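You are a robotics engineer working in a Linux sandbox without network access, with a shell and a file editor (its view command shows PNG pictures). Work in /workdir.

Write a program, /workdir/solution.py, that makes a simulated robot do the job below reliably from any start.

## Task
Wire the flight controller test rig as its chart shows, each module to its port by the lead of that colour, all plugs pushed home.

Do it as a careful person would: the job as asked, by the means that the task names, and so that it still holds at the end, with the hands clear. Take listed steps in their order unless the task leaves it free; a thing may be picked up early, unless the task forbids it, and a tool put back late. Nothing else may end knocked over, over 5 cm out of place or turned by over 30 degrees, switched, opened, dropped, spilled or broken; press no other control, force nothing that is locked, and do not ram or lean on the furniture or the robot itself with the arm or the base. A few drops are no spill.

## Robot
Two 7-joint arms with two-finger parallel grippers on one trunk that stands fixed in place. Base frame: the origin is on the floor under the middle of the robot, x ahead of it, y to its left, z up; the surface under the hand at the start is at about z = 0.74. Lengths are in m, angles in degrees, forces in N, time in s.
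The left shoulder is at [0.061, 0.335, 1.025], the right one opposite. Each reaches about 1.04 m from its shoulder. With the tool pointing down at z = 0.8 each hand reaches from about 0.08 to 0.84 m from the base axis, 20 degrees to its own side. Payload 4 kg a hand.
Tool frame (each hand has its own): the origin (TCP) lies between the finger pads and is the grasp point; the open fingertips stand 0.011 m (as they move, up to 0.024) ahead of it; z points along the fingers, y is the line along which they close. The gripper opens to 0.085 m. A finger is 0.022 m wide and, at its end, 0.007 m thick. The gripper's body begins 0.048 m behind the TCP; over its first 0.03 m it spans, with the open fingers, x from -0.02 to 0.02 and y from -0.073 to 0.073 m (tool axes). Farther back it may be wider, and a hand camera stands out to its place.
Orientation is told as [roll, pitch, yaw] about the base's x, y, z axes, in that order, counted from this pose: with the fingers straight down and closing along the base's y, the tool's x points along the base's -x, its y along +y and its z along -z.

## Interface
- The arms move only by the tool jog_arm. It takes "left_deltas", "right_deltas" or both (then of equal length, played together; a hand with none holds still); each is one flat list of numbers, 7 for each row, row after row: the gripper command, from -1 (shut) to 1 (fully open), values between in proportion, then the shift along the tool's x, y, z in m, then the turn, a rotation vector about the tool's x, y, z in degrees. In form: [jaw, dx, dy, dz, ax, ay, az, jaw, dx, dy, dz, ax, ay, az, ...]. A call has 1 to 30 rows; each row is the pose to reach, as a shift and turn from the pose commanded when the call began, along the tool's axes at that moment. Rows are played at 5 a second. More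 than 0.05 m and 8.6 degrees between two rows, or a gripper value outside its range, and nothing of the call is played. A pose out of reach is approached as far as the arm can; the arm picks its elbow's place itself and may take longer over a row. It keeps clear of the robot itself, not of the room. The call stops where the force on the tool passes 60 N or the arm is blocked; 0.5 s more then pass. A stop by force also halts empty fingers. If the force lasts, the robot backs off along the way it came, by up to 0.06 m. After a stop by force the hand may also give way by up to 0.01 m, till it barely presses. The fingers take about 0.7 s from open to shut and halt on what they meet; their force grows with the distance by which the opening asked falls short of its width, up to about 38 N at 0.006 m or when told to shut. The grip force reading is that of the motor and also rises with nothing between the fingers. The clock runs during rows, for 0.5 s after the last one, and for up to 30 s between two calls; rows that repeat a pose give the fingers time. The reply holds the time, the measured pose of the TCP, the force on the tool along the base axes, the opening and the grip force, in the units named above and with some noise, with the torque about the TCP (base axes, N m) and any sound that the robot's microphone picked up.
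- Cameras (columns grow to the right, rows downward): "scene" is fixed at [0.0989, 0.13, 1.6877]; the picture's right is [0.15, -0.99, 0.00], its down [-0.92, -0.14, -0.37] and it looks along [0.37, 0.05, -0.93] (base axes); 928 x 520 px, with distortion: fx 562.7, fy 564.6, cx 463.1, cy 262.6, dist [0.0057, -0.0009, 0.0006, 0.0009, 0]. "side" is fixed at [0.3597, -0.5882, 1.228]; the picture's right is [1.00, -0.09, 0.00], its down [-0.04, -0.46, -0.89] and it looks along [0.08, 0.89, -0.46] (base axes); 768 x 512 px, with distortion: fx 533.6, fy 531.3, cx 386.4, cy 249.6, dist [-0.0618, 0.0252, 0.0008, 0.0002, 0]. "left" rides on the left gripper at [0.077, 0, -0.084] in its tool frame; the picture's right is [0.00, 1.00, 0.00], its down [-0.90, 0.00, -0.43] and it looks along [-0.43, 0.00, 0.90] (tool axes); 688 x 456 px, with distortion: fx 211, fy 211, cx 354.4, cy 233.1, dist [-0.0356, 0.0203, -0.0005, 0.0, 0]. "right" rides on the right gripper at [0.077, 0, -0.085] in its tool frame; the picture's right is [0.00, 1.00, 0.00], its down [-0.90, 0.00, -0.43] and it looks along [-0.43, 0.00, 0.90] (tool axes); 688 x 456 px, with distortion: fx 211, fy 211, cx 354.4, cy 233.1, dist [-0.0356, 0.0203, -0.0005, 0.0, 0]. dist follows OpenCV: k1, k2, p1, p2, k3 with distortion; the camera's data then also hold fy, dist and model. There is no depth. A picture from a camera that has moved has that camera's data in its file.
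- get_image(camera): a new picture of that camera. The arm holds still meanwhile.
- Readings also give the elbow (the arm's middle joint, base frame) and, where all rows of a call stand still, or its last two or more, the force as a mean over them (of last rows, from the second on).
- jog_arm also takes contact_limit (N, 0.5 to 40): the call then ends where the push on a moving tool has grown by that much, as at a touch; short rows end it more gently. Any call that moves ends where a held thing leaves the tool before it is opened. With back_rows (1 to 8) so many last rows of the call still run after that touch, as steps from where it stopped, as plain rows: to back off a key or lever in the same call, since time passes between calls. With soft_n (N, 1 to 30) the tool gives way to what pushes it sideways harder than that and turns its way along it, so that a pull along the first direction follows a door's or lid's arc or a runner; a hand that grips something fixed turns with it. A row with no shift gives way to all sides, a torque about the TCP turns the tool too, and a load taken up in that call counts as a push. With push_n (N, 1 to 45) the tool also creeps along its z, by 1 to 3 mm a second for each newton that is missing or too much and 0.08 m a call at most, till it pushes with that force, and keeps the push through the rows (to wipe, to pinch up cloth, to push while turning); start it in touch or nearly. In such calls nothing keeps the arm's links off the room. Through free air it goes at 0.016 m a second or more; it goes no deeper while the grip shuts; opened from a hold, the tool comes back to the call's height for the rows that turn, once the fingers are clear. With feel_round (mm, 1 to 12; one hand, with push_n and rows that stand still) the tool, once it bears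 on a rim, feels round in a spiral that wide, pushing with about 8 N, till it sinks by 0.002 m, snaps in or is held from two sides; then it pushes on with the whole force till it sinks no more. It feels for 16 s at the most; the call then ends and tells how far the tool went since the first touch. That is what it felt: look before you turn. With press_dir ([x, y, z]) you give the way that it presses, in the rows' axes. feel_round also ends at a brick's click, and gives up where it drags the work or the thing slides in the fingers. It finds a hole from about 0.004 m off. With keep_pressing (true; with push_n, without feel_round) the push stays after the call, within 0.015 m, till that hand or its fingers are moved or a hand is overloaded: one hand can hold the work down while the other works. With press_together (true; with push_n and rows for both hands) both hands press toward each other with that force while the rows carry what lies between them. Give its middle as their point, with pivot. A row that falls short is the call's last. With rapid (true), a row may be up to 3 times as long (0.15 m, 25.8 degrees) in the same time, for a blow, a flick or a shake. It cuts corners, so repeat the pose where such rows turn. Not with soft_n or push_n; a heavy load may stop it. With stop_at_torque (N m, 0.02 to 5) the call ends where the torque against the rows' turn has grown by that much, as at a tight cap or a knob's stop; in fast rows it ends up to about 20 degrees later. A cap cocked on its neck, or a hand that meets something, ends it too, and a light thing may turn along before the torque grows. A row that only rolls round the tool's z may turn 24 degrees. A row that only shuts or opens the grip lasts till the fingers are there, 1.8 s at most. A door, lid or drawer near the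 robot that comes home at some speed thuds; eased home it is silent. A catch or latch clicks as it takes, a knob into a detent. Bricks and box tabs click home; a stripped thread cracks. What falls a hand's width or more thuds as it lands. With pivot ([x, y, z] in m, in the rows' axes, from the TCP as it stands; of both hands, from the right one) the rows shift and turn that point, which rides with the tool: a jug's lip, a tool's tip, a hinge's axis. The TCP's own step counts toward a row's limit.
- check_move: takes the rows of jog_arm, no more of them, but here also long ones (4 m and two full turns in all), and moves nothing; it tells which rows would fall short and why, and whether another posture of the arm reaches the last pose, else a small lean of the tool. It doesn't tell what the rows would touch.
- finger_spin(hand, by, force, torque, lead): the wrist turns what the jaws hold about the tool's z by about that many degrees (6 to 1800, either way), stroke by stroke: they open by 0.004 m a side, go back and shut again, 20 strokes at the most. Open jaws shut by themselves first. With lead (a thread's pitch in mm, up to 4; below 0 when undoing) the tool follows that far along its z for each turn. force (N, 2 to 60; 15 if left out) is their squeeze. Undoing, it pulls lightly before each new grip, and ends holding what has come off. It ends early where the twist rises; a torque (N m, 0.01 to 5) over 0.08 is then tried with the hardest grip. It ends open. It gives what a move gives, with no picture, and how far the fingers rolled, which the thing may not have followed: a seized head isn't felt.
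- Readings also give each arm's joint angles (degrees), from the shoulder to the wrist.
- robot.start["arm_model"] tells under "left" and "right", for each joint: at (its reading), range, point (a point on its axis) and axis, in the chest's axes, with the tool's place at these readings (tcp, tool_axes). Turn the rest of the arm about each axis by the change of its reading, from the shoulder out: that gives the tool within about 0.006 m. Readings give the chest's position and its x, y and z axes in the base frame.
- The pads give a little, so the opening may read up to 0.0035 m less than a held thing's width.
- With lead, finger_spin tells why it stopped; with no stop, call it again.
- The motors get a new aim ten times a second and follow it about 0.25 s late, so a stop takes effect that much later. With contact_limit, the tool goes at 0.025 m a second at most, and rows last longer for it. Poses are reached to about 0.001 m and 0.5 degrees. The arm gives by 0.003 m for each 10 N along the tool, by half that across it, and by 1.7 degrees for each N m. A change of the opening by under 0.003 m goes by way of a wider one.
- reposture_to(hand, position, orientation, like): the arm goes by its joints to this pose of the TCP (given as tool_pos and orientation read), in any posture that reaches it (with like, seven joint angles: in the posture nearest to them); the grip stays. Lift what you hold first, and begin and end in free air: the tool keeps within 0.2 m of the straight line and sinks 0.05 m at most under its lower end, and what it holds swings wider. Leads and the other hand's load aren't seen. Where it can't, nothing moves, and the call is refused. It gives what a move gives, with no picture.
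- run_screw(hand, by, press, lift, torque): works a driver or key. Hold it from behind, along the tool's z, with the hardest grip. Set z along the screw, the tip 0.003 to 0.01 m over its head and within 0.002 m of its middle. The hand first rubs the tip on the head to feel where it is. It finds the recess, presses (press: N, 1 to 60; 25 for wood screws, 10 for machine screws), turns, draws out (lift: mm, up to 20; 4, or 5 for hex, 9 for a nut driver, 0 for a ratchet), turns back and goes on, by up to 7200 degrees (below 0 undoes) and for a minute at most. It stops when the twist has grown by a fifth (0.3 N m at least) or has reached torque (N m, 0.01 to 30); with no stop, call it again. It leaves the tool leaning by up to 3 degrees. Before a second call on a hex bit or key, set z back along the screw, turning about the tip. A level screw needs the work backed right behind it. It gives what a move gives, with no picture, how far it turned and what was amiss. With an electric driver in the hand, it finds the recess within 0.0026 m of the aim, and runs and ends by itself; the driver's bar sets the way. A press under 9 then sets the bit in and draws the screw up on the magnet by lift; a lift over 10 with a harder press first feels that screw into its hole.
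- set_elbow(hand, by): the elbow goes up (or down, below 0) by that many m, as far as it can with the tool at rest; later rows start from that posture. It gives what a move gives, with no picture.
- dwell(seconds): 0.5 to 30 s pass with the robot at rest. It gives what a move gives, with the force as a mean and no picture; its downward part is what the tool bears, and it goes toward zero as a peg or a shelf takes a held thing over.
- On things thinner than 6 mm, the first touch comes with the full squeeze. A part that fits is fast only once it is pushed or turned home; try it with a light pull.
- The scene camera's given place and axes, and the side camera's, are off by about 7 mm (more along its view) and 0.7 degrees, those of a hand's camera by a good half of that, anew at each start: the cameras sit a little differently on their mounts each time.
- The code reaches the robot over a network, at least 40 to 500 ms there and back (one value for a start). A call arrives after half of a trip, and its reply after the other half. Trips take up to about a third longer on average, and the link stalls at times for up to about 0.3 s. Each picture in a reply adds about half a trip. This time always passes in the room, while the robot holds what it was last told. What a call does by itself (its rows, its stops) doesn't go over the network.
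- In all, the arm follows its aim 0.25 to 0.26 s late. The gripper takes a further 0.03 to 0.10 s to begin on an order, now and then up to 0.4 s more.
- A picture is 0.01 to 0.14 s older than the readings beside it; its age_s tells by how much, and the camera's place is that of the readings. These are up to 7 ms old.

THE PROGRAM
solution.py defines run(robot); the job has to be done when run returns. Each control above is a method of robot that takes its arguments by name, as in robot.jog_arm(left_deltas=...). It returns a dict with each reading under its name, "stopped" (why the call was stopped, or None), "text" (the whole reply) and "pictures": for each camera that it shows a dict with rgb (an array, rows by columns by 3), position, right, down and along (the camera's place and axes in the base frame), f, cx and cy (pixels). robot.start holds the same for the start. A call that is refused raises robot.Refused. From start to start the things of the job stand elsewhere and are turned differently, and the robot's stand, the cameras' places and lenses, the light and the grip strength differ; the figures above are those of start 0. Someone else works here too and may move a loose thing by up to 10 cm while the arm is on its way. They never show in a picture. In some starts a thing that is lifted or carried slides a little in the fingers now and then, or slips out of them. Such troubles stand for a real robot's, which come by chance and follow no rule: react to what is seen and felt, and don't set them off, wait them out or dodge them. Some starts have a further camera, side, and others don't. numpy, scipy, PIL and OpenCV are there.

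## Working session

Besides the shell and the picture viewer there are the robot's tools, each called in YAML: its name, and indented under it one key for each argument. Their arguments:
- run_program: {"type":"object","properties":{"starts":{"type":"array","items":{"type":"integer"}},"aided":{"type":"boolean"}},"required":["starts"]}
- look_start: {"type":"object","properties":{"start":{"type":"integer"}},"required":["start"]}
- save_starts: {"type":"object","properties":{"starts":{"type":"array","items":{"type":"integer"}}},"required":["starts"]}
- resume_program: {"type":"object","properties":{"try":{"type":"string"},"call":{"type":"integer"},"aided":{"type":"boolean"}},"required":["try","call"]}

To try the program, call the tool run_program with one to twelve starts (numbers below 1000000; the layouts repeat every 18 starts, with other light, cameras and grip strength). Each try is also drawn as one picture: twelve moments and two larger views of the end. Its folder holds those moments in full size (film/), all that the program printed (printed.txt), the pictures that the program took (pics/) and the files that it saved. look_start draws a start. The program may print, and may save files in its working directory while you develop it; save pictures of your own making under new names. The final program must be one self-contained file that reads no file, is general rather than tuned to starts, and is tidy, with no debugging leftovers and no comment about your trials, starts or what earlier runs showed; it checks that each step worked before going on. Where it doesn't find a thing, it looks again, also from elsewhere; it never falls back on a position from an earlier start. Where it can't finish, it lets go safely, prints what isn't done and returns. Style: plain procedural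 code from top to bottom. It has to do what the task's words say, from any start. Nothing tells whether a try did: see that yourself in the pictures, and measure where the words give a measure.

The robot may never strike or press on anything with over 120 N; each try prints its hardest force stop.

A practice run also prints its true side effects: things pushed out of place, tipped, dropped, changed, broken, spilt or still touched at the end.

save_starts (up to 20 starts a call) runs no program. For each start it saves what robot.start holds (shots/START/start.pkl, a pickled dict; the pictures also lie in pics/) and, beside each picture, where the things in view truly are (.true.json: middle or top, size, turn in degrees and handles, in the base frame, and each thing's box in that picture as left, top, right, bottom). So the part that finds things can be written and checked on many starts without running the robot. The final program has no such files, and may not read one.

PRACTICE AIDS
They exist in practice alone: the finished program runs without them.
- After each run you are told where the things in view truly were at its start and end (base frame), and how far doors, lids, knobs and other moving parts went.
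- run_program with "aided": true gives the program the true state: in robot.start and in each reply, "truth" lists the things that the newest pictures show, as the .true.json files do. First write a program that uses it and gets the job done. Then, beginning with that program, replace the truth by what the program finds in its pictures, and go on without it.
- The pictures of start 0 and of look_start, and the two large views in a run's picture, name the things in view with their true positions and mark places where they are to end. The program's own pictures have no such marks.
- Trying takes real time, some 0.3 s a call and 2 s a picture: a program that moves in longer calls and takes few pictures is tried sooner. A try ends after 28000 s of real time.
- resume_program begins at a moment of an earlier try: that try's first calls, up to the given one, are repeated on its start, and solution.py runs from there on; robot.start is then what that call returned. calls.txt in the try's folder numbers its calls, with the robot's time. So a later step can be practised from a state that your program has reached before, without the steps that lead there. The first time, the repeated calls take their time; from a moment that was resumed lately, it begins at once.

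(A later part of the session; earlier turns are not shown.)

View /workdir/tmp/m.png

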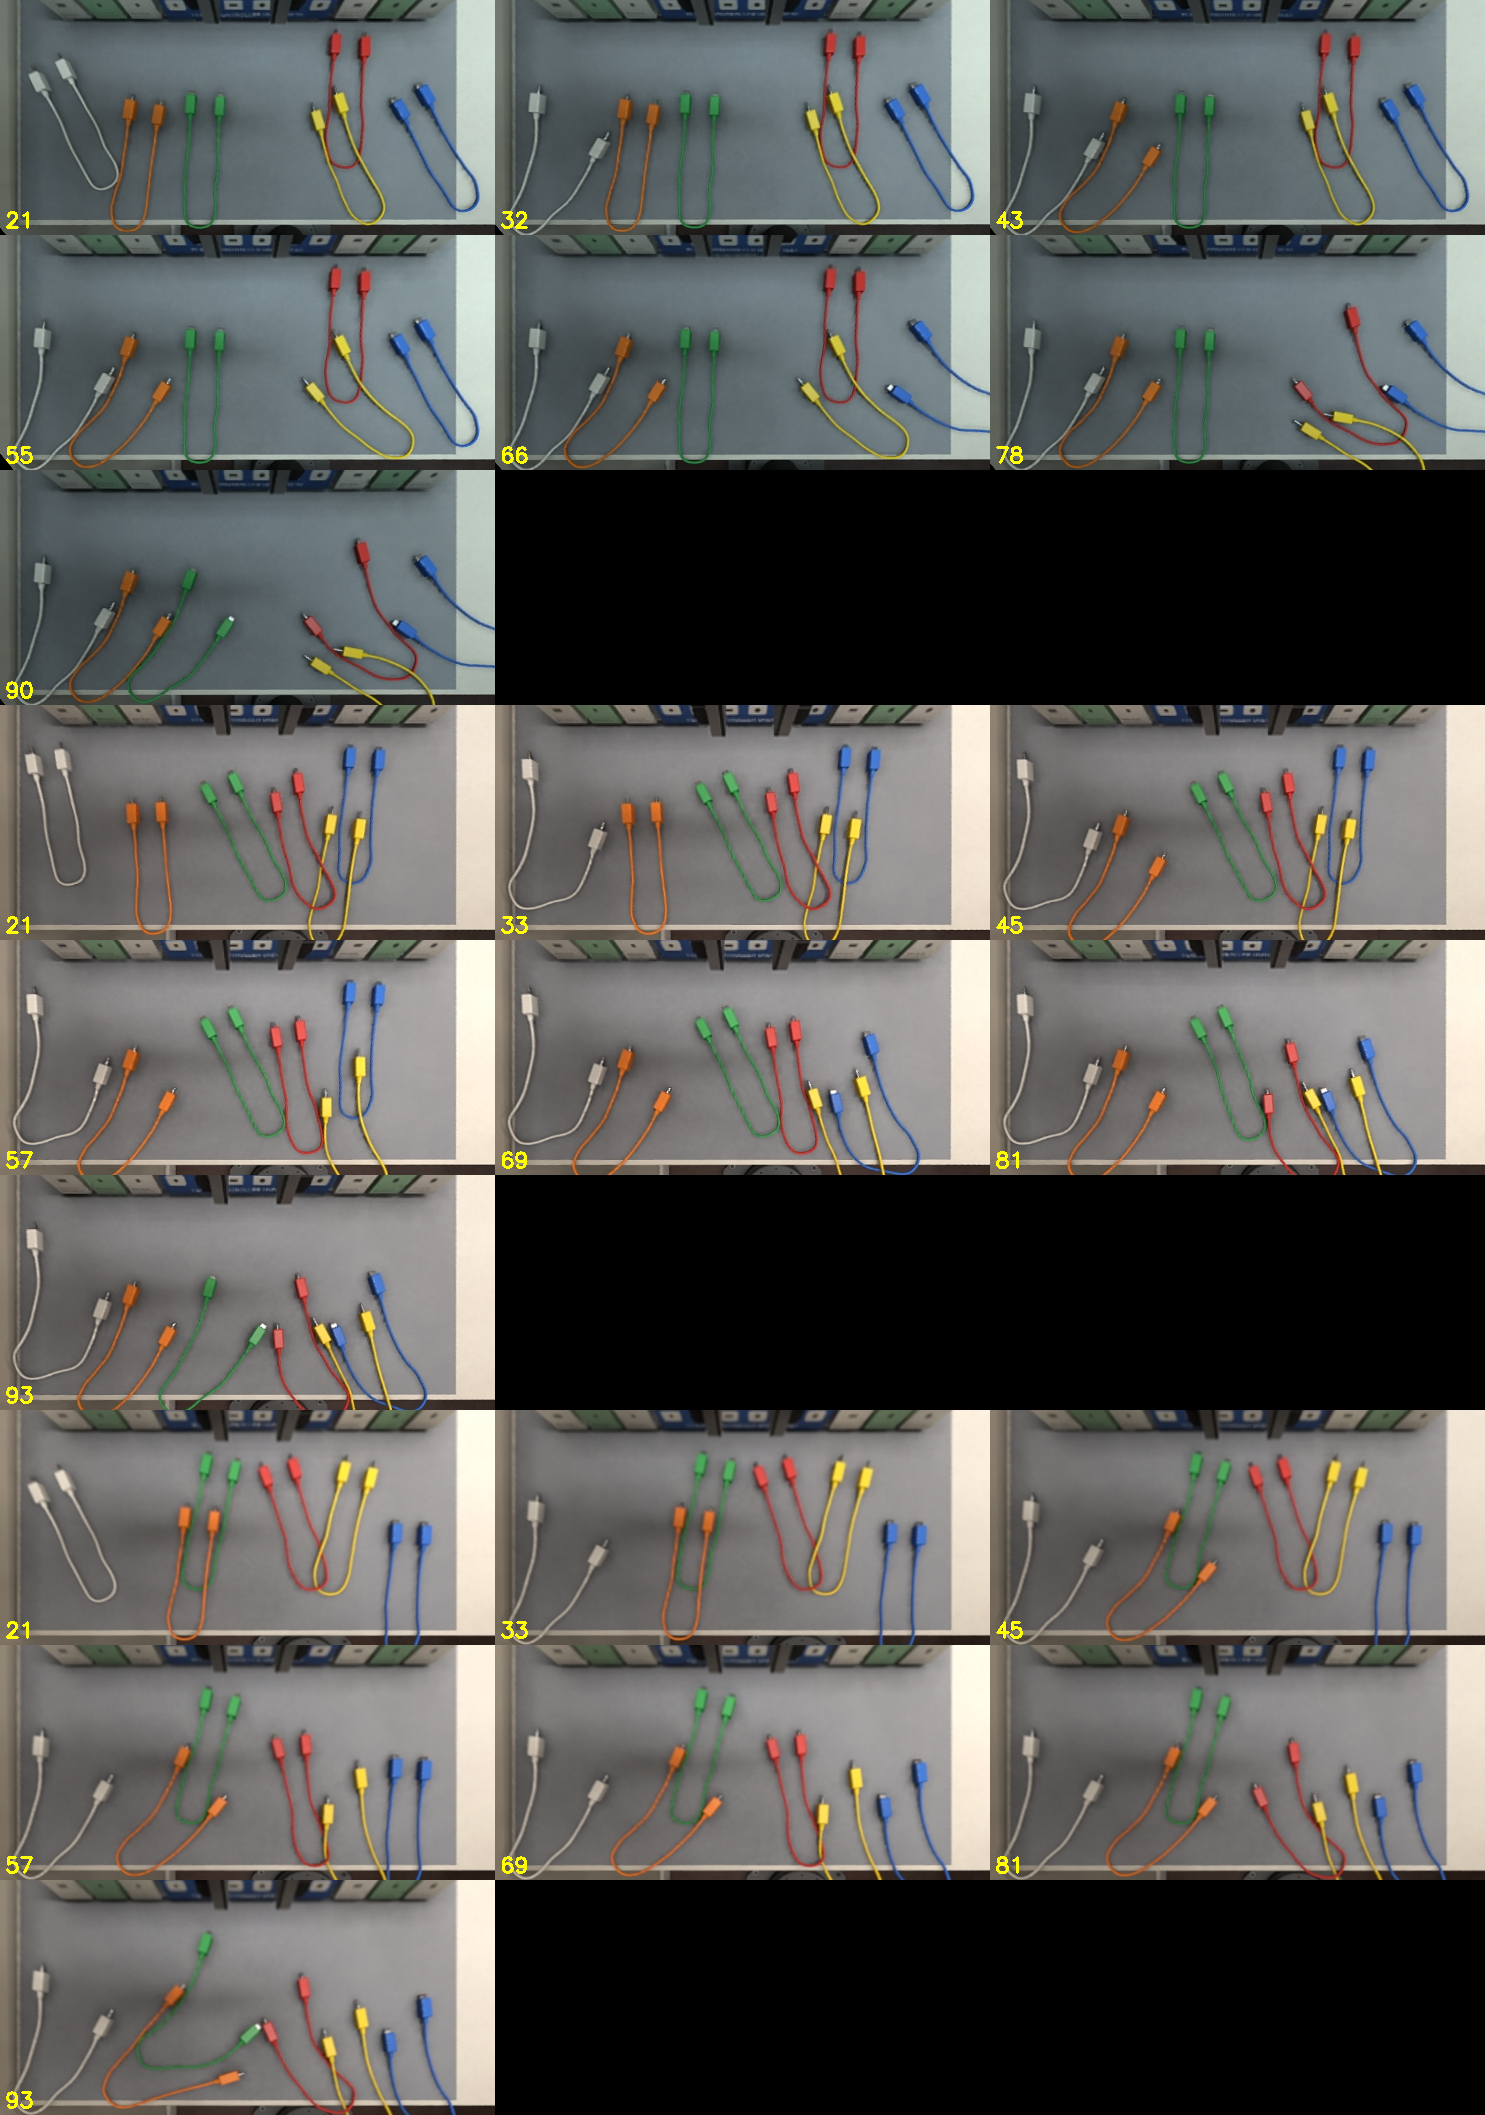

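```bash
cd /workdir; ls; cat build.sh; for f in src/a_head.py src/b_camera.py src/c_rig.py src/d_motion.py src/e_survey.py; do echo "### $f"; cat $f; done
```

```text
build.sh
dev_base.py
dv.py
geo.py
kin.py
lg.sh
pics
runs
shots
show.py
solution.py
src
start0
t1.py
t2.py
t3.py
t4.py
t5.py
t6.py
t7.py
t8.py
t9.py
tmp
#!/bin/bash
cd /workdir
if [ "$1" = final ]; then cat src/[a-w]_*.py src/x_run.py > solution.py; else cat src/[a-w]_*.py src/${1:-x_run}.py src/z_dev.py > solution.py; fi
python3 -c "import ast;ast.parse(open('solution.py').read())" && wc -l solution.py
### src/a_head.py
"""Wires the flight controller test rig: each module to its port by the lead that the chart names."""
import cv2
import numpy as np
from scipy.optimize import least_squares
from scipy.spatial.transform import Rotation

# The chart: lead colour -> (module, port).
CHART = {"green": ("COMPASS", "C"), "yellow": ("RECEIVER", "A"), "white": ("CAMERA", "E"),
         "blue": ("VIDEO", "B"), "orange": ("MOTORS", "F"), "red": ("POWER", "D")}
LEAD_KIND = {"green": "usb", "blue": "usb", "yellow": "jack", "white": "jack", "orange": "barrel", "red": "barrel"}

# The rig's frame: origin on the table under the middle of its face, x into it, y to the left, z up.
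SOCKETS = {"COMPASS": (0.245, "usb"), "RECEIVER": (0.195, "jack"), "CAMERA": (0.145, "jack"),
           "A": (0.095, "jack"), "B": (0.057, "usb"), "C": (0.019, "usb"),
           "D": (-0.019, "barrel"), "E": (-0.057, "jack"), "F": (-0.095, "barrel"),
           "VIDEO": (-0.145, "usb"), "MOTORS": (-0.195, "barrel"), "POWER": (-0.245, "barrel")}
SOCKET_HEIGHT = 0.036
SOCKET_MOUTH = {"usb": (0.0102, 0.0043), "jack": (0.0051, 0.0051), "barrel": (0.0071, 0.0071)}
RIG_HEIGHT, RIG_DEPTH, RIG_HALF = 0.074, 0.05, 0.266
TABLE_Z = 0.74

MAT = (-0.292, -0.309, 0.335)  # its front, right and left edges
WALL = 0.34

# A plug's body: half its length, width and height. Hues are taken against the grey of the mat.
BODY = np.array([0.014, 0.007, 0.0065])
TIP = {"usb": 0.007, "barrel": 0.009, "jack": 0.014}
HUES = {"red": (-25, 13), "orange": (13, 37), "yellow": (37, 80), "green": (100, 165), "blue": (195, 250)}

WORST_MISFIT = 0.3

FULL_OPENING, GRIP_OPENING = 0.085, 0.024
FINGER_LENGTH, FINGER_HALF = 0.0242, 0.011
SHOULDER, WRIST_LENGTH = np.array([0.061, 0.335]), 0.31
# Joint angles that turn the left wrist over, high above the table and with the elbow away from the wall.
POSTURES = [[50, 0, 15, 85, 0, 90], [75, 12, 55, 84, 45, 30], [82, 20, 80, 85, 115, -45], [82, 28, 90, 103, 151, -79]]
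WORKING_ROLL = 14.0

DOWN = np.diag([-1.0, 1.0, -1.0])
UP = np.array([0.0, 0.0, 1.0])
CORNERS = np.array([[x, y, z] for x in (-1, 1) for y in (-1, 1) for z in (-1, 1)], float)


### src/b_camera.py
# ---------------------------------------------------------------- geometry and cameras

def attitude(roll, pitch, yaw):
    """The tool's axes (columns) for an orientation as the robot tells it."""
    return Rotation.from_euler("xyz", [roll, pitch, yaw], degrees=True).as_matrix() @ DOWN


def turn_z(angle):
    return Rotation.from_euler("z", angle, degrees=True).as_matrix()


def wrap(angle):
    return (np.asarray(angle) + 180.0) % 360.0 - 180.0


def make_view(picture, mount=np.zeros(6)):
    """A picture with its camera's place and axes, corrected by the mount's shift and turn."""
    axes = np.array([picture["right"], picture["down"], picture["along"]], float).T
    return {"rgb": picture["rgb"], "origin": np.array(picture["position"], float) + axes @ mount[:3],
            "axes": axes @ Rotation.from_rotvec(mount[3:]).as_matrix(),
            "f": np.array([picture["f"], picture.get("fy", picture["f"])], float),
            "c": np.array([picture["cx"], picture["cy"]], float),
            "dist": np.array(picture.get("dist", np.zeros(5)), float)}


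def project(view, points):
    """Pixels of points in the base frame; those far outside the lens's field go far off the picture."""
    cam = (np.asarray(points, float) - view["origin"]) @ view["axes"]
    depth = np.maximum(cam[..., 2], 1e-6)
    x, y = cam[..., 0] / depth, cam[..., 1] / depth
    k1, k2, p1, p2, k3 = view["dist"]
    r2 = x * x + y * y
    gain = 1 + r2 * (k1 + r2 * (k2 + r2 * k3))
    flat = np.stack([x * gain + 2 * p1 * x * y + p2 * (r2 + 2 * x * x),
                     y * gain + p1 * (r2 + 2 * y * y) + 2 * p2 * x * y], -1)
    return np.where((r2 < 4.5)[..., None], flat * view["f"] + view["c"], -1000.0)


def sample(image, pixels):
    """Picture values at a two-dimensional array of pixels, zero outside the picture."""
    pixels = pixels.astype(np.float32)
    return cv2.remap(image, pixels[..., 0], pixels[..., 1], cv2.INTER_LINEAR)


def plane_grid(centre, col_axis, row_axis, half_cols, half_rows, step):
    """Points of a rectangular patch about a centre, as rows by columns by 3."""
    cols = np.arange(-round(half_cols / step), round(half_cols / step) + 1) * step
    rows = np.arange(-round(half_rows / step), round(half_rows / step) + 1) * step
    return centre + cols[None, :, None] * np.asarray(col_axis) + rows[:, None, None] * np.asarray(row_axis)


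def from_rig(rig, points):
    """Base frame from the rig's frame; rig is x, y, z and yaw."""
    return np.asarray(points, float) @ turn_z(rig[3]).T + rig[:3]


def to_rig(rig, points):
    return (np.asarray(points, float) - rig[:3]) @ turn_z(rig[3])


### src/c_rig.py
# ---------------------------------------------------------------- finding the rig

def rig_features(rgb):
    """Blueness, greenness and brightness, which tell the rig's parts from the mat."""
    r, g, b = np.moveaxis(rgb.astype(np.float32), -1, 0)
    total = r + g + b + 30
    return np.dstack([2 * (b - r) / total, 3 * (g - (r + b) / 2) / total, total / 700])


def rig_template(step):
    """The rig's top with a margin of mat, rows along the rig's x and columns along its y."""
    grid = plane_grid(np.zeros(3), [0, 1, 0], [1, 0, 0], RIG_HALF + 0.01, RIG_DEPTH / 2, step)
    x, y = np.abs(grid[..., 0]), np.abs(grid[..., 1])
    picture = np.full(grid.shape, (95, 100, 108), np.uint8)
    picture[y < 0.114] = (50, 80, 150)
    picture[(y < 0.062) & (x < 0.016)] = (40, 115, 70)
    for middle, colour in ((0.145, (175, 175, 172)), (0.195, (120, 165, 125)), (0.245, (175, 175, 172))):
        picture[np.abs(y - middle) < 0.021] = colour
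    return rig_features(picture)


def find_rig(view):
    """The rig's rough place from its top in one picture, and how well that matched."""
    step, best = 0.003, (-1.0, None)
    template = rig_template(step)
    for yaw in np.arange(-21.0, 21.1, 1.5):
        axes = turn_z(yaw)
        grid = plane_grid(np.array([0.6, 0.15, TABLE_Z + RIG_HEIGHT]), axes[:, 1], axes[:, 0], 0.7, 0.33, step)
        flat = rig_features(sample(view["rgb"], project(view, grid)))
        _, score, _, (col, row) = cv2.minMaxLoc(cv2.matchTemplate(flat, template, cv2.TM_CCOEFF_NORMED))
        if score > best[0]:
            middle = grid[row + template.shape[0] // 2, col + template.shape[1] // 2] - axes[:, 0] * RIG_DEPTH / 2
            best = (score, np.array([middle[0], middle[1], TABLE_Z, yaw]))
    return best


def socket_point(rig, name):
    return from_rig(rig, [0.0, SOCKETS[name][0], SOCKET_HEIGHT])


def find_socket(view, rig, name, reach):
    """The pixel of a socket's dark mouth within reach of where it is expected, or None."""
    step, axes, kind = 0.00025, turn_z(rig[3]), SOCKETS[name][1]
    width, height = SOCKET_MOUTH[kind]
    centre = socket_point(rig, name)
    corners = project(view, centre + np.array([np.zeros(3), axes[:, 1] * 0.001, UP * 0.001]))
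    per_mm = np.linalg.svd(corners[1:] - corners[0], compute_uv=False)[1]
    if per_mm < 0.45:
        return None
    local = plane_grid(np.zeros(3), [0, 1, 0], [0, 0, 1], width / 2 + 0.0035, height / 2 + 0.0035, step)
    across, upward = np.abs(local[..., 1]) / (width / 2), np.abs(local[..., 2]) / (height / 2)
    mouth = np.maximum(across, upward) < 1 if kind == "usb" else np.hypot(across, upward) < 1
    template = cv2.GaussianBlur(1 - mouth.astype(np.float32), (0, 0), 0.0005 / per_mm / step)
    grid = plane_grid(centre, axes[:, 1], UP, width / 2 + 0.0035 + reach, height / 2 + 0.0035 + reach, step)
    patch = sample(view["rgb"][..., 1].astype(np.float32), project(view, grid))
    match = cv2.matchTemplate(patch, template, cv2.TM_CCOEFF_NORMED)
    _, score, _, (col, row) = cv2.minMaxLoc(match)
    if score < 0.85 or not (0 < row < match.shape[0] - 1 and 0 < col < match.shape[1] - 1):
        return None
    window = np.s_[row:row + template.shape[0], col:col + template.shape[1]]
    rim = np.median(patch[window][template > 0.95])
    if rim < 25:
        return None
    near = cv2.dilate(mouth.astype(np.uint8), np.ones((13, 13), np.uint8))
    dark = np.clip((0.85 - patch[window] / rim) / 0.3, 0, 1) * near
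    if dark.sum() < 0.4 * mouth.sum():
        return None
    return project(view, np.tensordot(dark, grid[window], 2) / dark.sum())


def fit_rig(pictures, rig, mount):
    """Fits the rig's place and the camera's mount to the sockets seen in pictures from several sides.

    Returns both, the number of sockets that agree, and their mean miss in pixels."""
    state, miss = np.r_[rig, mount], np.array([9.0])
    for reach, scale in ((0.012, 2.0), (0.006, 0.5), (0.003, 0.2)):
        seen = []
        for picture in pictures:
            view = make_view(picture, state[4:])
            found = {name: find_socket(view, state[:4], name, reach) for name in SOCKETS}
            found = {name: pixel for name, pixel in found.items() if pixel is not None}
            if found:
                points = [[0.0, SOCKETS[name][0], SOCKET_HEIGHT] for name in found]
                seen.append((picture, np.array(points), np.array(list(found.values()))))
        if not seen:
            return rig, mount, 0, 9.0

        def misfit(s):
            parts = [project(make_view(picture, s[4:]), from_rig(s[:4], points)) - pixels
                     for picture, points, pixels in seen]
            return np.r_[np.vstack(parts).ravel(), s[4:7] * 30, s[7:] * 15, (s[2] - TABLE_Z) * 30]

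        units = np.r_[[0.001] * 3, 0.2, [0.001] * 3, [0.005] * 3]
        state = least_squares(misfit, state, x_scale=units, loss="soft_l1", f_scale=scale).x
        fit = least_squares(misfit, state, x_scale=units, loss="cauchy", f_scale=scale)
        state, miss = fit.x, np.linalg.norm(fit.fun[:-7].reshape(-1, 2), axis=1)
    good = miss < 0.7
    return state[:4], state[4:], int(good.sum()), float(miss[good].mean()) if good.any() else 9.0


### src/d_motion.py


# ---------------------------------------------------------------- moving the hands

def hand_axes(yaw, tilt=0.0):
    """The tool's axes with the fingers leaning forward by tilt, turned about the vertical by yaw."""
    return attitude(0.0, -tilt, yaw)


def pose(job, hand="left"):
    reading = job["reading"]
    return np.array(reading[hand + "_tool_pos"], float), attitude(*reading[hand + "_orientation"])


def jog(job, rows, hand="left", **options):
    """Plays rows of shift and turn with the hand's present opening. Returns why it stopped, or None."""
    jaw = float(np.clip(2 * job["opening"][hand] / FULL_OPENING - 1, -1, 1))
    flat = [float(value) for row in rows for value in (jaw, *row)]
    job["reading"] = job["robot"].jog_arm(**{hand + "_deltas": flat}, **options)
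    job["heard"] += [line for line in job["reading"]["text"].splitlines() if line.startswith("heard")]
    return job["reading"]["stopped"]


def travel(job, goals, step=0.035, rest=1, hand="left", **options):
    """Takes the hand through goals, each a place and axes, in straight lines. Returns whether nothing stopped it."""
    origin, frame = place, axes = pose(job, hand)
    path = []
    for goal, goal_axes in goals:
        turn = Rotation.from_matrix(axes.T @ goal_axes).as_rotvec(degrees=True)
        count = int(max(1, np.ceil(np.linalg.norm(goal - place) / step), np.ceil(np.linalg.norm(turn) / 7.5)))
        for part in np.arange(1, count + 1) / count:
            path.append((place + (goal - place) * part,
                         axes @ Rotation.from_rotvec(turn * part, degrees=True).as_matrix()))
        place, axes = goal, goal_axes
    path += path[-1:] * rest
    for first in range(0, len(path), 30):
        piece = path[first:first + 30]
        rows = [[*(frame.T @ (place - origin)), *Rotation.from_matrix(frame.T @ axes).as_rotvec(degrees=True)]
                for place, axes in piece]
        if jog(job, rows, hand, **options):
            return False
        origin, frame = piece[-1]
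    return True


def settle(job, place, axes, within=0.0005, tries=3):
    """Corrects what the left hand is still off from a pose. Returns the distance that is left."""
    for _ in range(tries):
        now, now_axes = pose(job)
        if np.linalg.norm(now - place) < within and Rotation.from_matrix(now_axes.T @ axes).magnitude() < 0.008:
            break
        travel(job, [(place, axes)])
    return float(np.linalg.norm(pose(job)[0] - place))


def set_opening(job, opening):
    """Opens or shuts the left hand where it stands and returns the width reached."""
    job["opening"]["left"] = opening
    jog(job, [np.zeros(6)])
    return job["reading"]["left_grip_width"]


def take_picture(job):
    return job["robot"].get_image(camera="left")["pictures"]["left"]


def take_view(job):
    return make_view(take_picture(job), job["mount"])
### src/e_survey.py


# ---------------------------------------------------------------- getting ready

def tool_at(job, joints):
    """The left tool's place and axes at these joint angles."""
    start = job["robot"].start
    model = start["arm_model"]["left"]
    turn, shift = np.eye(3), np.array(start["chest position"], float)
    for at, point, axis, angle in zip(model["at"], np.array(model["point"]), np.array(model["axis"]), joints):
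        spin = Rotation.from_rotvec(axis * (angle - at), degrees=True).as_matrix()
        turn, shift = turn @ spin, shift + turn @ (point - spin @ point)
    return turn @ model["tcp"] + shift, turn @ np.array(model["tool_axes"]).T


def take_posture(job, joints):
    place, axes = tool_at(job, joints)
    job["reading"] = job["robot"].reposture_to(
        hand="left", position=place.tolist(), like=[float(angle) for angle in joints],
        orientation=Rotation.from_matrix(axes @ DOWN).as_euler("xyz", degrees=True).tolist())
    return not job["reading"]["stopped"]


def make_room(job):
    """Parks the right hand and brings the left arm into a posture in which its wrist can turn far both ways."""
    place = pose(job, "right")[0]
    parked = travel(job, [(np.array([0.38, place[1], 1.1]), hand_axes(0)), (np.array([0.35, -0.47, 1.1]), hand_axes(20))],
                    step=0.045, hand="right")
    rolls = np.linspace(job["reading"]["left_joint angles"][6], WORKING_ROLL, len(POSTURES) + 1)[1:]
    return parked and all(take_posture(job, [*joints, roll]) for joints, roll in zip(POSTURES, rolls))


def rig_pose(job, ahead, left, height, yaw=0.0, tilt=0.0):
    """A pose of the hand told in the rig's frame."""
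    return from_rig(job["rig"], [ahead, left, height]), hand_axes(job["rig"][3] + yaw, tilt)


def measure_rig(job):
    """Finds the rig from above, then measures it and the hand camera's mount on its sockets from nearby."""
    for left in (0.2, 0.05, 0.3):
        travel(job, [(np.array([0.40, left, 1.02]), hand_axes(0))])
        score, job["rig"] = find_rig(take_view(job))
        if score > 0.45:
            break
    else:
        return False
    pictures = []
    for looks in ([(-0.10, 0.0, 0.09, 0, 20)],
                  [(-0.065, 0.16, 0.07, 25, 5), (-0.06, 0.08, 0.07, -30, 15), (-0.06, -0.06, 0.07, 35, 25),
                   (-0.06, -0.19, 0.07, 0, 15), (-0.065, -0.17, 0.07, -30, 5)]):
        for look in looks:
            travel(job, [rig_pose(job, *look)], rest=3)
            pictures.append(take_picture(job))
        job["rig"], job["mount"], count, miss = fit_rig(pictures, job["rig"], job["mount"])
        print("rig", job["rig"].round(4), "mount", job["mount"].round(4), count, miss)
    return count >= 15 and miss < 0.35
```

```bash
cd /workdir; for f in src/f_plugs.py src/g_handle.py src/x_run.py src/x_back.py src/z_dev.py dv.py show.py lg.sh; do echo "### $f"; cat $f; done
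```

```text
### src/f_plugs.py


# ---------------------------------------------------------------- finding the leads

def ramp(value, low, high):
    return np.clip((value - low) / (high - low), 0, 1)


def mat_colour(job, view):
    grid = plane_grid(np.array([-0.15, 0.0, 0.0]), [0, 1, 0], [1, 0, 0], 0.3, 0.13, 0.004)
    colours = sample(view["rgb"], project(view, from_rig(job["rig"], grid))).reshape(-1, 3).astype(np.float32)
    level = colours.sum(1)
    return np.maximum(np.median(colours[level >= 0.6 * np.percentile(level, 95)], axis=0), 1)


def colour_masks(rgb, grey):
    """How surely each pixel has each lead's hue, how surely it has none, and its brightness against the mat's."""
    r, g, b = np.moveaxis(rgb.astype(np.float32) / grey, -1, 0)
    warm, leafy, total = r - (g + b) / 2, 0.866 * (g - b), r + g + b
    hue = (np.degrees(np.arctan2(leafy, warm)) + 60) % 360 - 60
    strength = ramp(np.hypot(warm, leafy) / (total + 0.15), 0.07, 0.2)
    return {colour: strength * ((hue >= low) & (hue < high)) for colour, (low, high) in HUES.items()}, 1 - strength, total / 3


def flatten(job, view, centre, half, step):
    """A part of a picture laid flat at the height of a lying plug's axis, with a mask for each lead, in the rig's frame."""
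    grid = plane_grid(np.array([*centre, BODY[2]]), [0, 1, 0], [1, 0, 0], half[1], half[0], step)
    eye = to_rig(job["rig"], view["origin"])
    rgb = sample(view["rgb"], project(view, from_rig(job["rig"], grid)))
    masks, plain, level = colour_masks(rgb, mat_colour(job, view))
    floor = eye + (grid - eye) * eye[2] / (eye[2] - BODY[2])
    known = (rgb.max(-1) > 0) & (grid[..., 0] < -0.003)
    on_mat = known & (floor[..., 0] > MAT[0] + 0.003) & (floor[..., 1] > MAT[1] + 0.003) & (floor[..., 1] < MAT[2] - 0.003)
    bare = (on_mat & (plain > 0.9) & (level > 0.3)).astype(np.float32)
    weight = bare
    for _ in range(3):
        spread = (0, 0), 0.009 / step
        ground = (cv2.GaussianBlur(level * weight, *spread) + 1e-4) / (cv2.GaussianBlur(weight, *spread) + 1e-4)
        weight = bare * (level < 1.08 * ground)
    masks["white"] = ramp(level / ground, 1.12, 1.36) * plain ** 3 * on_mat
    return {"xy": grid[..., :2], "eye": eye, "step": step, "known": known, "on_mat": on_mat,
            "masks": {colour: (mask * known).astype(np.float32) for colour, mask in masks.items()}}


def in_plug_frame(plug, xy):
    """Distances of points along and across a plug; plug is x, y and heading of its body's middle."""
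    local = (xy - plug[:2]) @ turn_z(plug[2])[:2, :2]
    return local[..., 0], local[..., 1]


def outside_of(corners, eye, xy):
    """How far points lie outside the outline that a convex solid casts on the flattened picture."""
    flat = eye[:2] + (corners[:, :2] - eye[:2]) * ((eye[2] - BODY[2]) / (eye[2] - corners[:, 2:]))
    hull = flat[cv2.convexHull((flat * 1000).astype(np.float32), returnPoints=False)[:, 0]]
    edges = np.roll(hull, -1, axis=0) - hull
    normals = edges[:, ::-1] * [1, -1] / (np.linalg.norm(edges, axis=1, keepdims=True) + 1e-9)
    return (normals @ xy.T - (normals * hull).sum(1)[:, None]).max(0)


def plug_misfit(state, eye, xy, mask, blur):
    """Where a colour mask differs from a lying plug; state is the plug and by how much the mask is swollen."""
    corners = (CORNERS * BODY) @ turn_z(state[2]).T + [state[0], state[1], BODY[2]]
    along, across = in_plug_frame(state, xy)
    back = -BODY[0] - along
    body = outside_of(corners, eye, xy) - state[3]
    top = outside_of(corners[CORNERS[:, 2] > 0], eye, xy) - state[3]
    tail = np.maximum(np.abs(across) - np.interp(back, [0, 0.009, 0.011], [0.0032, 0.0024, 0.0012]), np.abs(back - 0.007) - 0.011)
    wedge = np.maximum(np.abs(across) - np.interp(back, [0, 0.009, 0.02], [0.004, 0.004, 0.007]), -back)
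    least = ramp(-np.minimum(top, tail), -blur, blur)
    whole = ramp(-np.minimum(body, tail), -blur, blur)
    most = ramp(-np.minimum(body, wedge), -blur, blur)
    return 0.7 * np.maximum(least - mask, 0) + 0.3 * np.maximum(whole - mask, 0) + np.maximum(mask - most, 0) * ramp(-body, -0.009, -0.004)


def fit_plug(sheet, colour, centre, headings):
    """The plug that best explains a colour mask near a place, and the share of its area that disagrees."""
    near = (np.linalg.norm(sheet["xy"] - centre, axis=-1) < 0.031) & sheet["on_mat" if colour == "white" else "known"]
    if near.sum() * sheet["step"] ** 2 < 0.001:
        return np.array([*centre, 0.0]), 9.0
    data = (sheet["eye"], sheet["xy"][near], sheet["masks"][colour][near], 1.5 * sheet["step"])
    starts = sorted(([*centre, heading, 0.0] for heading in headings), key=lambda s: (plug_misfit(np.array(s), *data) ** 2).sum())
    units = np.array([0.001, 0.001, 4.0, 0.0005])
    fits = [least_squares(lambda s, s0=start: np.r_[plug_misfit(s0 + (s - 100) * units, *data), 2 * (s[3] - 100)],
                          np.full(4, 100.0), diff_step=0.001, xtol=1e-5, ftol=1e-3, max_nfev=15) for start in starts[:2]]
    best = int(np.argmin([fit.cost for fit in fits]))
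    state = starts[best] + (fits[best].x - 100) * units
    return np.array([state[0], state[1], wrap(state[2])]), 2 * fits[best].cost * sheet["step"] ** 2 / (4 * BODY[0] * BODY[1])


def find_plugs(sheet, colour, count):
    """The plugs of one colour that lie on the table, the surest first, each with its misfit."""
    thick = cv2.GaussianBlur(sheet["masks"][colour], (0, 0), 0.0045 / sheet["step"])
    found = []
    for _ in range(4):
        peak = np.unravel_index(thick.argmax(), thick.shape)
        if thick[peak] < 0.55 or sum(misfit < 0.15 for _, misfit in found) >= count:
            break
        blob = (np.linalg.norm(sheet["xy"] - sheet["xy"][peak], axis=-1) < 0.016) & (thick > 0.8 * thick[peak])
        plug, misfit = fit_plug(sheet, colour, sheet["xy"][blob].mean(0), np.arange(-180, 180, 20))
        along, across = in_plug_frame(plug, sheet["xy"])
        thick[blob | ((np.abs(along) < 0.021) & (np.abs(across) < 0.011))] = 0
        if all(np.linalg.norm(plug[:2] - other[:2]) > 0.011 for other, _ in found):
            found.append((plug, misfit))
    return [item for item in sorted(found, key=lambda item: item[1])[:count] if item[1] < WORST_MISFIT]
### src/g_handle.py


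# ---------------------------------------------------------------- handling a plug

def grip_pose(job, plug, tilt, clearance):
    """The hand's pose that holds a lying plug a little behind its middle, with the fingertips so far over the mat."""
    axes = hand_axes(job["rig"][3] + plug[2], tilt)
    tips = np.array([*plug[:2], clearance + FINGER_HALF * abs(np.sin(np.radians(tilt)))]) - 0.0035 * turn_z(plug[2])[:, 0]
    return from_rig(job["rig"], tips) - FINGER_LENGTH * axes[:, 2], axes


def held_pose(job, ahead, left, height, heading=0.0):
    """The hand's pose that puts the held plug's middle level at a place in the rig's frame."""
    axes = hand_axes(job["rig"][3] + heading, job["held"]["tilt"])
    return from_rig(job["rig"], [ahead, left, height]) - axes @ job["held"]["offset"], axes


def raised(goal, by):
    return goal[0] + by * UP, goal[1]


def reach_margin(goal):
    span = np.linalg.norm((goal[0] - WRIST_LENGTH * goal[1][:, 2])[:2] - SHOULDER)
    return min(span - 0.25, 0.72 - span)


def choose_tilt(job, plug, socket):
    """The lean of the fingers with which the arm best reaches both the plug and its socket."""
    def margin(tilt):
        poses = grip_pose(job, plug, tilt, 0.0), rig_pose(job, -0.02, SOCKETS[socket][0], 0.06, 0, tilt)
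        return min(0.03, *map(reach_margin, poses))
    return 0


def survey(job):
    travel(job, [raised(pose(job), max(0.0, job["rig"][2] + 0.13 - pose(job)[0][2])), rig_pose(job, -0.135, 0.0, 0.245)], rest=2)
    return flatten(job, take_view(job), (-0.16, 0.0), (0.16, 0.37), 0.001)


def pick_up(job, colour, plug, socket):
    tilt = choose_tilt(job, plug, socket)
    job["opening"]["left"] = GRIP_OPENING
    for _ in range(3):
        hover = raised(grip_pose(job, plug, tilt, 0.0), 0.055)
        travel(job, [raised(hover, 0.03), hover], rest=2)
        sheet = flatten(job, take_view(job), plug[:2], (0.06, 0.06), 0.0007)
        seen, misfit = fit_plug(sheet, colour, plug[:2], [plug[2]])
        print("hover", colour, plug, seen, round(misfit, 2), "tilt", tilt)
        if misfit > WORST_MISFIT:
            return False
        moved = np.linalg.norm(seen[:2] - plug[:2]) > 0.008 or abs(wrap(seen[2] - plug[2])) > 15
        plug = seen
        if not moved:
            break
    goal = grip_pose(job, plug, tilt, 0.004)
    travel(job, [raised(goal, 0.014)])
    travel(job, [goal], step=0.005, contact_limit=10)
    print("down", pose(job)[0] - goal[0], job["reading"]["left_ft_force"], job["reading"]["stopped"])
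    settle(job, *goal, within=0.001, tries=1)
    width = set_opening(job, 0.0)
    place, axes = pose(job)
    job["held"] = {"colour": colour, "tilt": tilt, "offset": axes.T @ (from_rig(job["rig"], [*plug[:2], BODY[2]]) - place) * [1, 0, 1]}
    print("shut", width, job["reading"]["left_grasp_force"], job["reading"]["left_ft_force"], job["held"])
    take_picture(job)
    if not 0.012 < width < 0.0155:
        set_opening(job, GRIP_OPENING)
        return False
    return True


def carry(job, plug, socket):
    left, front = SOCKETS[socket][0], -BODY[0] - 0.045
    goals = [raised(pose(job), 0.07), held_pose(job, min(plug[0], -0.12), left, 0.08),
             held_pose(job, front, left, 0.07), held_pose(job, front, left, SOCKET_HEIGHT + 0.01)]
    done = travel(job, goals, step=0.025, rest=2)
    print("carry", job["reading"]["left_grip_width"], job["reading"]["left_ft_force"], job["reading"]["stopped"], job["reading"]["left_joint angles"])
    take_picture(job)
    return done


def gap_to_home(job):
    place, axes = pose(job)
    return -to_rig(job["rig"], place + axes @ job["held"]["offset"])[0] - BODY[0]


def plug_in(job, socket):
    left, kind = SOCKETS[socket]
    before = held_pose(job, -BODY[0] - TIP[kind] - 0.004, left, SOCKET_HEIGHT)
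    travel(job, [before], step=0.015)
    miss = settle(job, *before)
    job["heard"] = []
    travel(job, [held_pose(job, -BODY[0] + 0.013, left, SOCKET_HEIGHT)], step=0.0025, rest=2, contact_limit=18)
    print("push", socket, round(miss, 4), round(gap_to_home(job), 4), pose(job)[0] - before[0], job["reading"]["left_ft_force"], job["heard"], (job["reading"]["stopped"] or "")[20:120])
    if gap_to_home(job) > 0.003:
        travel(job, [before], step=0.01)
        settle(job, *before)
        inward = pose(job)[1].T @ turn_z(job["rig"][3])[:, 0]
        jog(job, [np.zeros(6)] * 3, push_n=18, feel_round=5, press_dir=inward.tolist())
        print("feel", round(gap_to_home(job), 4), pose(job)[0] - before[0], job["reading"]["left_ft_force"], job["heard"], (job["reading"]["stopped"] or "")[20:120])
    return gap_to_home(job) < 0.003


def let_go(job):
    set_opening(job, GRIP_OPENING)
    job["held"] = None
    travel(job, [raised(pose(job), 0.07)], step=0.02, rest=0)
### src/x_run.py


def run(robot):
    job = {"robot": robot, "reading": robot.start, "opening": {"left": FULL_OPENING, "right": FULL_OPENING},
           "heard": [], "mount": np.zeros(6), "rig": None, "held": None}
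    make_room(job)
    measure_rig(job)
    job["opening"]["left"] = GRIP_OPENING
    for colour in ("white", "orange", "green", "yellow", "blue", "red"):
        sockets = sorted(CHART[colour], key=lambda name: SOCKETS[name][0])
        for attempt in range(4):
            if not sockets:
                break
            plugs = sorted((plug for plug, _ in find_plugs(survey(job), colour, len(sockets))), key=lambda plug: plug[1])
            if len(plugs) < len(sockets):
                print("not found", colour, plugs)
                continue
            which = 0 if len(sockets) == 1 or plugs[0][1] - SOCKETS[sockets[0]][0] > SOCKETS[sockets[1]][0] - plugs[1][1] else 1
            if not pick_up(job, colour, plugs[which], sockets[which]):
                continue
            if carry(job, plugs[which], sockets[which]) and plug_in(job, sockets[which]):
                sockets.pop(which)
            else:
                print("FAILED", colour)
                travel(job, [held_pose(job, -0.1, SOCKETS[sockets[which]][0], SOCKET_HEIGHT), held_pose(job, -0.1, SOCKETS[sockets[which]][0], 0.01)], step=0.02)
            let_go(job)
        print("left over", colour, sockets)
    survey(job)
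### src/x_back.py


def run(robot):
    job = {"robot": robot, "reading": robot.start, "opening": {"left": FULL_OPENING, "right": FULL_OPENING},
           "heard": [], "mount": np.zeros(6), "rig": None, "held": None}
    make_room(job)
    measure_rig(job)
    job["opening"]["left"] = GRIP_OPENING
    for colour in ("white", "orange", "yellow", "blue", "red", "green"):
        plugs = sorted((plug for plug, _ in find_plugs(survey(job), colour, 2)), key=lambda plug: abs(plug[1]))
        print(colour, plugs)
        if len(plugs) < 2: continue
        plug = plugs[0]
        if plug[0] < -0.19: continue
        if not pick_up(job, colour, plug, "C"): 
            travel(job, [raised(pose(job), 0.07)]); continue
        d = 0.215
        while True:
            goal = held_pose(job, -d, plug[1] - (d + plug[0]) * np.tan(np.radians(plug[2] * 0.5)), BODY[2] + 0.003, 0.0)
            if reach_margin(goal) > -0.005: break
            d -= 0.005
        travel(job, [raised(pose(job), 0.004), goal, raised(goal, -0.003)], step=0.012)
        print("back", d, job["reading"]["left_ft_force"], pose(job)[0] - goal[0], job["reading"]["left_joint angles"], job["reading"]["stopped"])
        let_go(job)
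    survey(job)
### src/z_dev.py


import pickle as _pickle, time as _time, traceback as _tb
_LOG = []
class _Proxy:
    def __init__(self, robot):
        self._r = robot; self.start = robot.start; self.Refused = robot.Refused; self.n = 0
    def __getattr__(self, name):
        f = getattr(self._r, name)
        def call(**kw):
            self.n += 1
            try:
                r = f(**kw)
            except Exception as e:
                _LOG.append((self.n, name, kw, {'refused': str(e)})); print('REFUSED', name, str(e)[:300]); raise
            e = dict(r)
            if e.get('pictures'):
                e['pictures'] = {c: {k: (cv2.imencode('.png', v, [cv2.IMWRITE_PNG_COMPRESSION, 1])[1] if k == 'rgb' else v) for k, v in p.items()} for c, p in e['pictures'].items()}
            _LOG.append((self.n, name, kw, e))
            if r.get('truth'): self.truth = r['truth']
            return r
        return call
_run = run
_print = print
def print(*a, **k):
    _LOG.append((_P[0].n, 'print', a, None)); _print('[%d]' % _P[0].n, *a, **k)
_P = [None]
def run(robot):
    _P[0] = _Proxy(robot); t = _time.time()
    np.set_printoptions(precision=4, suppress=True, linewidth=200)
    try:
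        _run(_P[0])
    except Exception:
        _print(_tb.format_exc())
    finally:
        _pickle.dump(_LOG, open('log.pkl', 'wb')); _print('real time', round(_time.time() - t))
### dv.py
import pickle,glob,time,sys,os
def _load():
    files=sorted(f for f in glob.glob('/workdir/src/[a-w]_*.py'))
    return ''.join(open(f).read() for f in files)
exec(_load())
np.set_printoptions(precision=4,suppress=True,linewidth=200)
def load(run):
    L=pickle.load(open(f'/workdir/runs/{run}/log.pkl','rb'))
    pics=[];rig=mount=None;last=None
    for n,name,kw,e in L:
        if name=='print':
            if kw and isinstance(kw[0],str) and kw[0]=='rig': rig,mount=kw[1],kw[3]
        elif e.get('pictures'):
            for c,p in e['pictures'].items():
                p=dict(p); p['rgb']=cv2.imdecode(p['rgb'],1); p['n']=n; p['truth']=e.get('truth'); p['last']=last; p['cam']=c; pics.append(p)
        elif 'left_tool_pos' in e: last=e
    return L,pics,rig,mount
def ortho(view,rig,step=0.001,z=0.0065):
    g=plane_grid(from_rig(rig,[-0.15,0,z]),-turn_z(rig[3])[:,1],-turn_z(rig[3])[:,0],0.38,0.2,step)
    return sample(view['rgb'],project(view,g))
def save(name,im): cv2.imwrite('/workdir/tmp/'+name,np.ascontiguousarray(im[...,::-1]) if im.ndim==3 else im)
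def tile(ims,n):
    ims=list(ims)+[np.zeros_like(ims[0])]*(-len(ims)%n)
    return np.vstack([np.hstack(ims[i:i+n]) for i in range(0,len(ims),n)])
SET=['008_start0','007_start1','008_start2','007_start3']+[f'008_start{i}' for i in range(4,10)]
### show.py
from dv import *
# usage: show.py run ov [from to] | show.py run pic n n n
run=sys.argv[1]; L,pics,rig,mount=load(run)
if rig is None: rig,mount=pickle.load(open('/workdir/runs/'+sys.argv[-1]+'/cal.pkl','rb'))
def lab(im,t):
    im=np.ascontiguousarray(im); cv2.putText(im,str(t),(5,im.shape[0]-8),0,0.7,(255,255,0),2); return im
if sys.argv[2]=='ov':
    a,b=(int(sys.argv[3]),int(sys.argv[4])) if len(sys.argv)>4 else (0,9999)
    ims=[lab(ortho(make_view(p,mount),rig,0.00145)[15:250,15:-15],p['n']) for p in pics if p['cam']=='left' and p['position'][2]>1.03 and a<=p['n']<=b and p['n']>20]
    save('m.png',tile(ims,3))
else:
    ns=[int(a) for a in sys.argv[3:]]
    crop=np.s_[100:380,200:510] if sys.argv[2]=='crop' else np.s_[:,:]
    ims=[lab(p['rgb'][crop],p['n']) for p in pics if p['n'] in ns]
    save('m.png',tile(ims,5 if sys.argv[2]=='crop' else 2))
### lg.sh
#!/bin/bash
sed -E "s/\{'colour.*array.*//; s/(stopped in row [0-9]+) \(left hand\): (.{22}).*(\[.*)?/\1 \2/; s/[eft]* hand\): the force on the tool changed.*/CL/; s/[eft]* hand\): it sank.*/SANK/" /workdir/runs/$1/printed.txt | cut -c1-${2:-130}
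```

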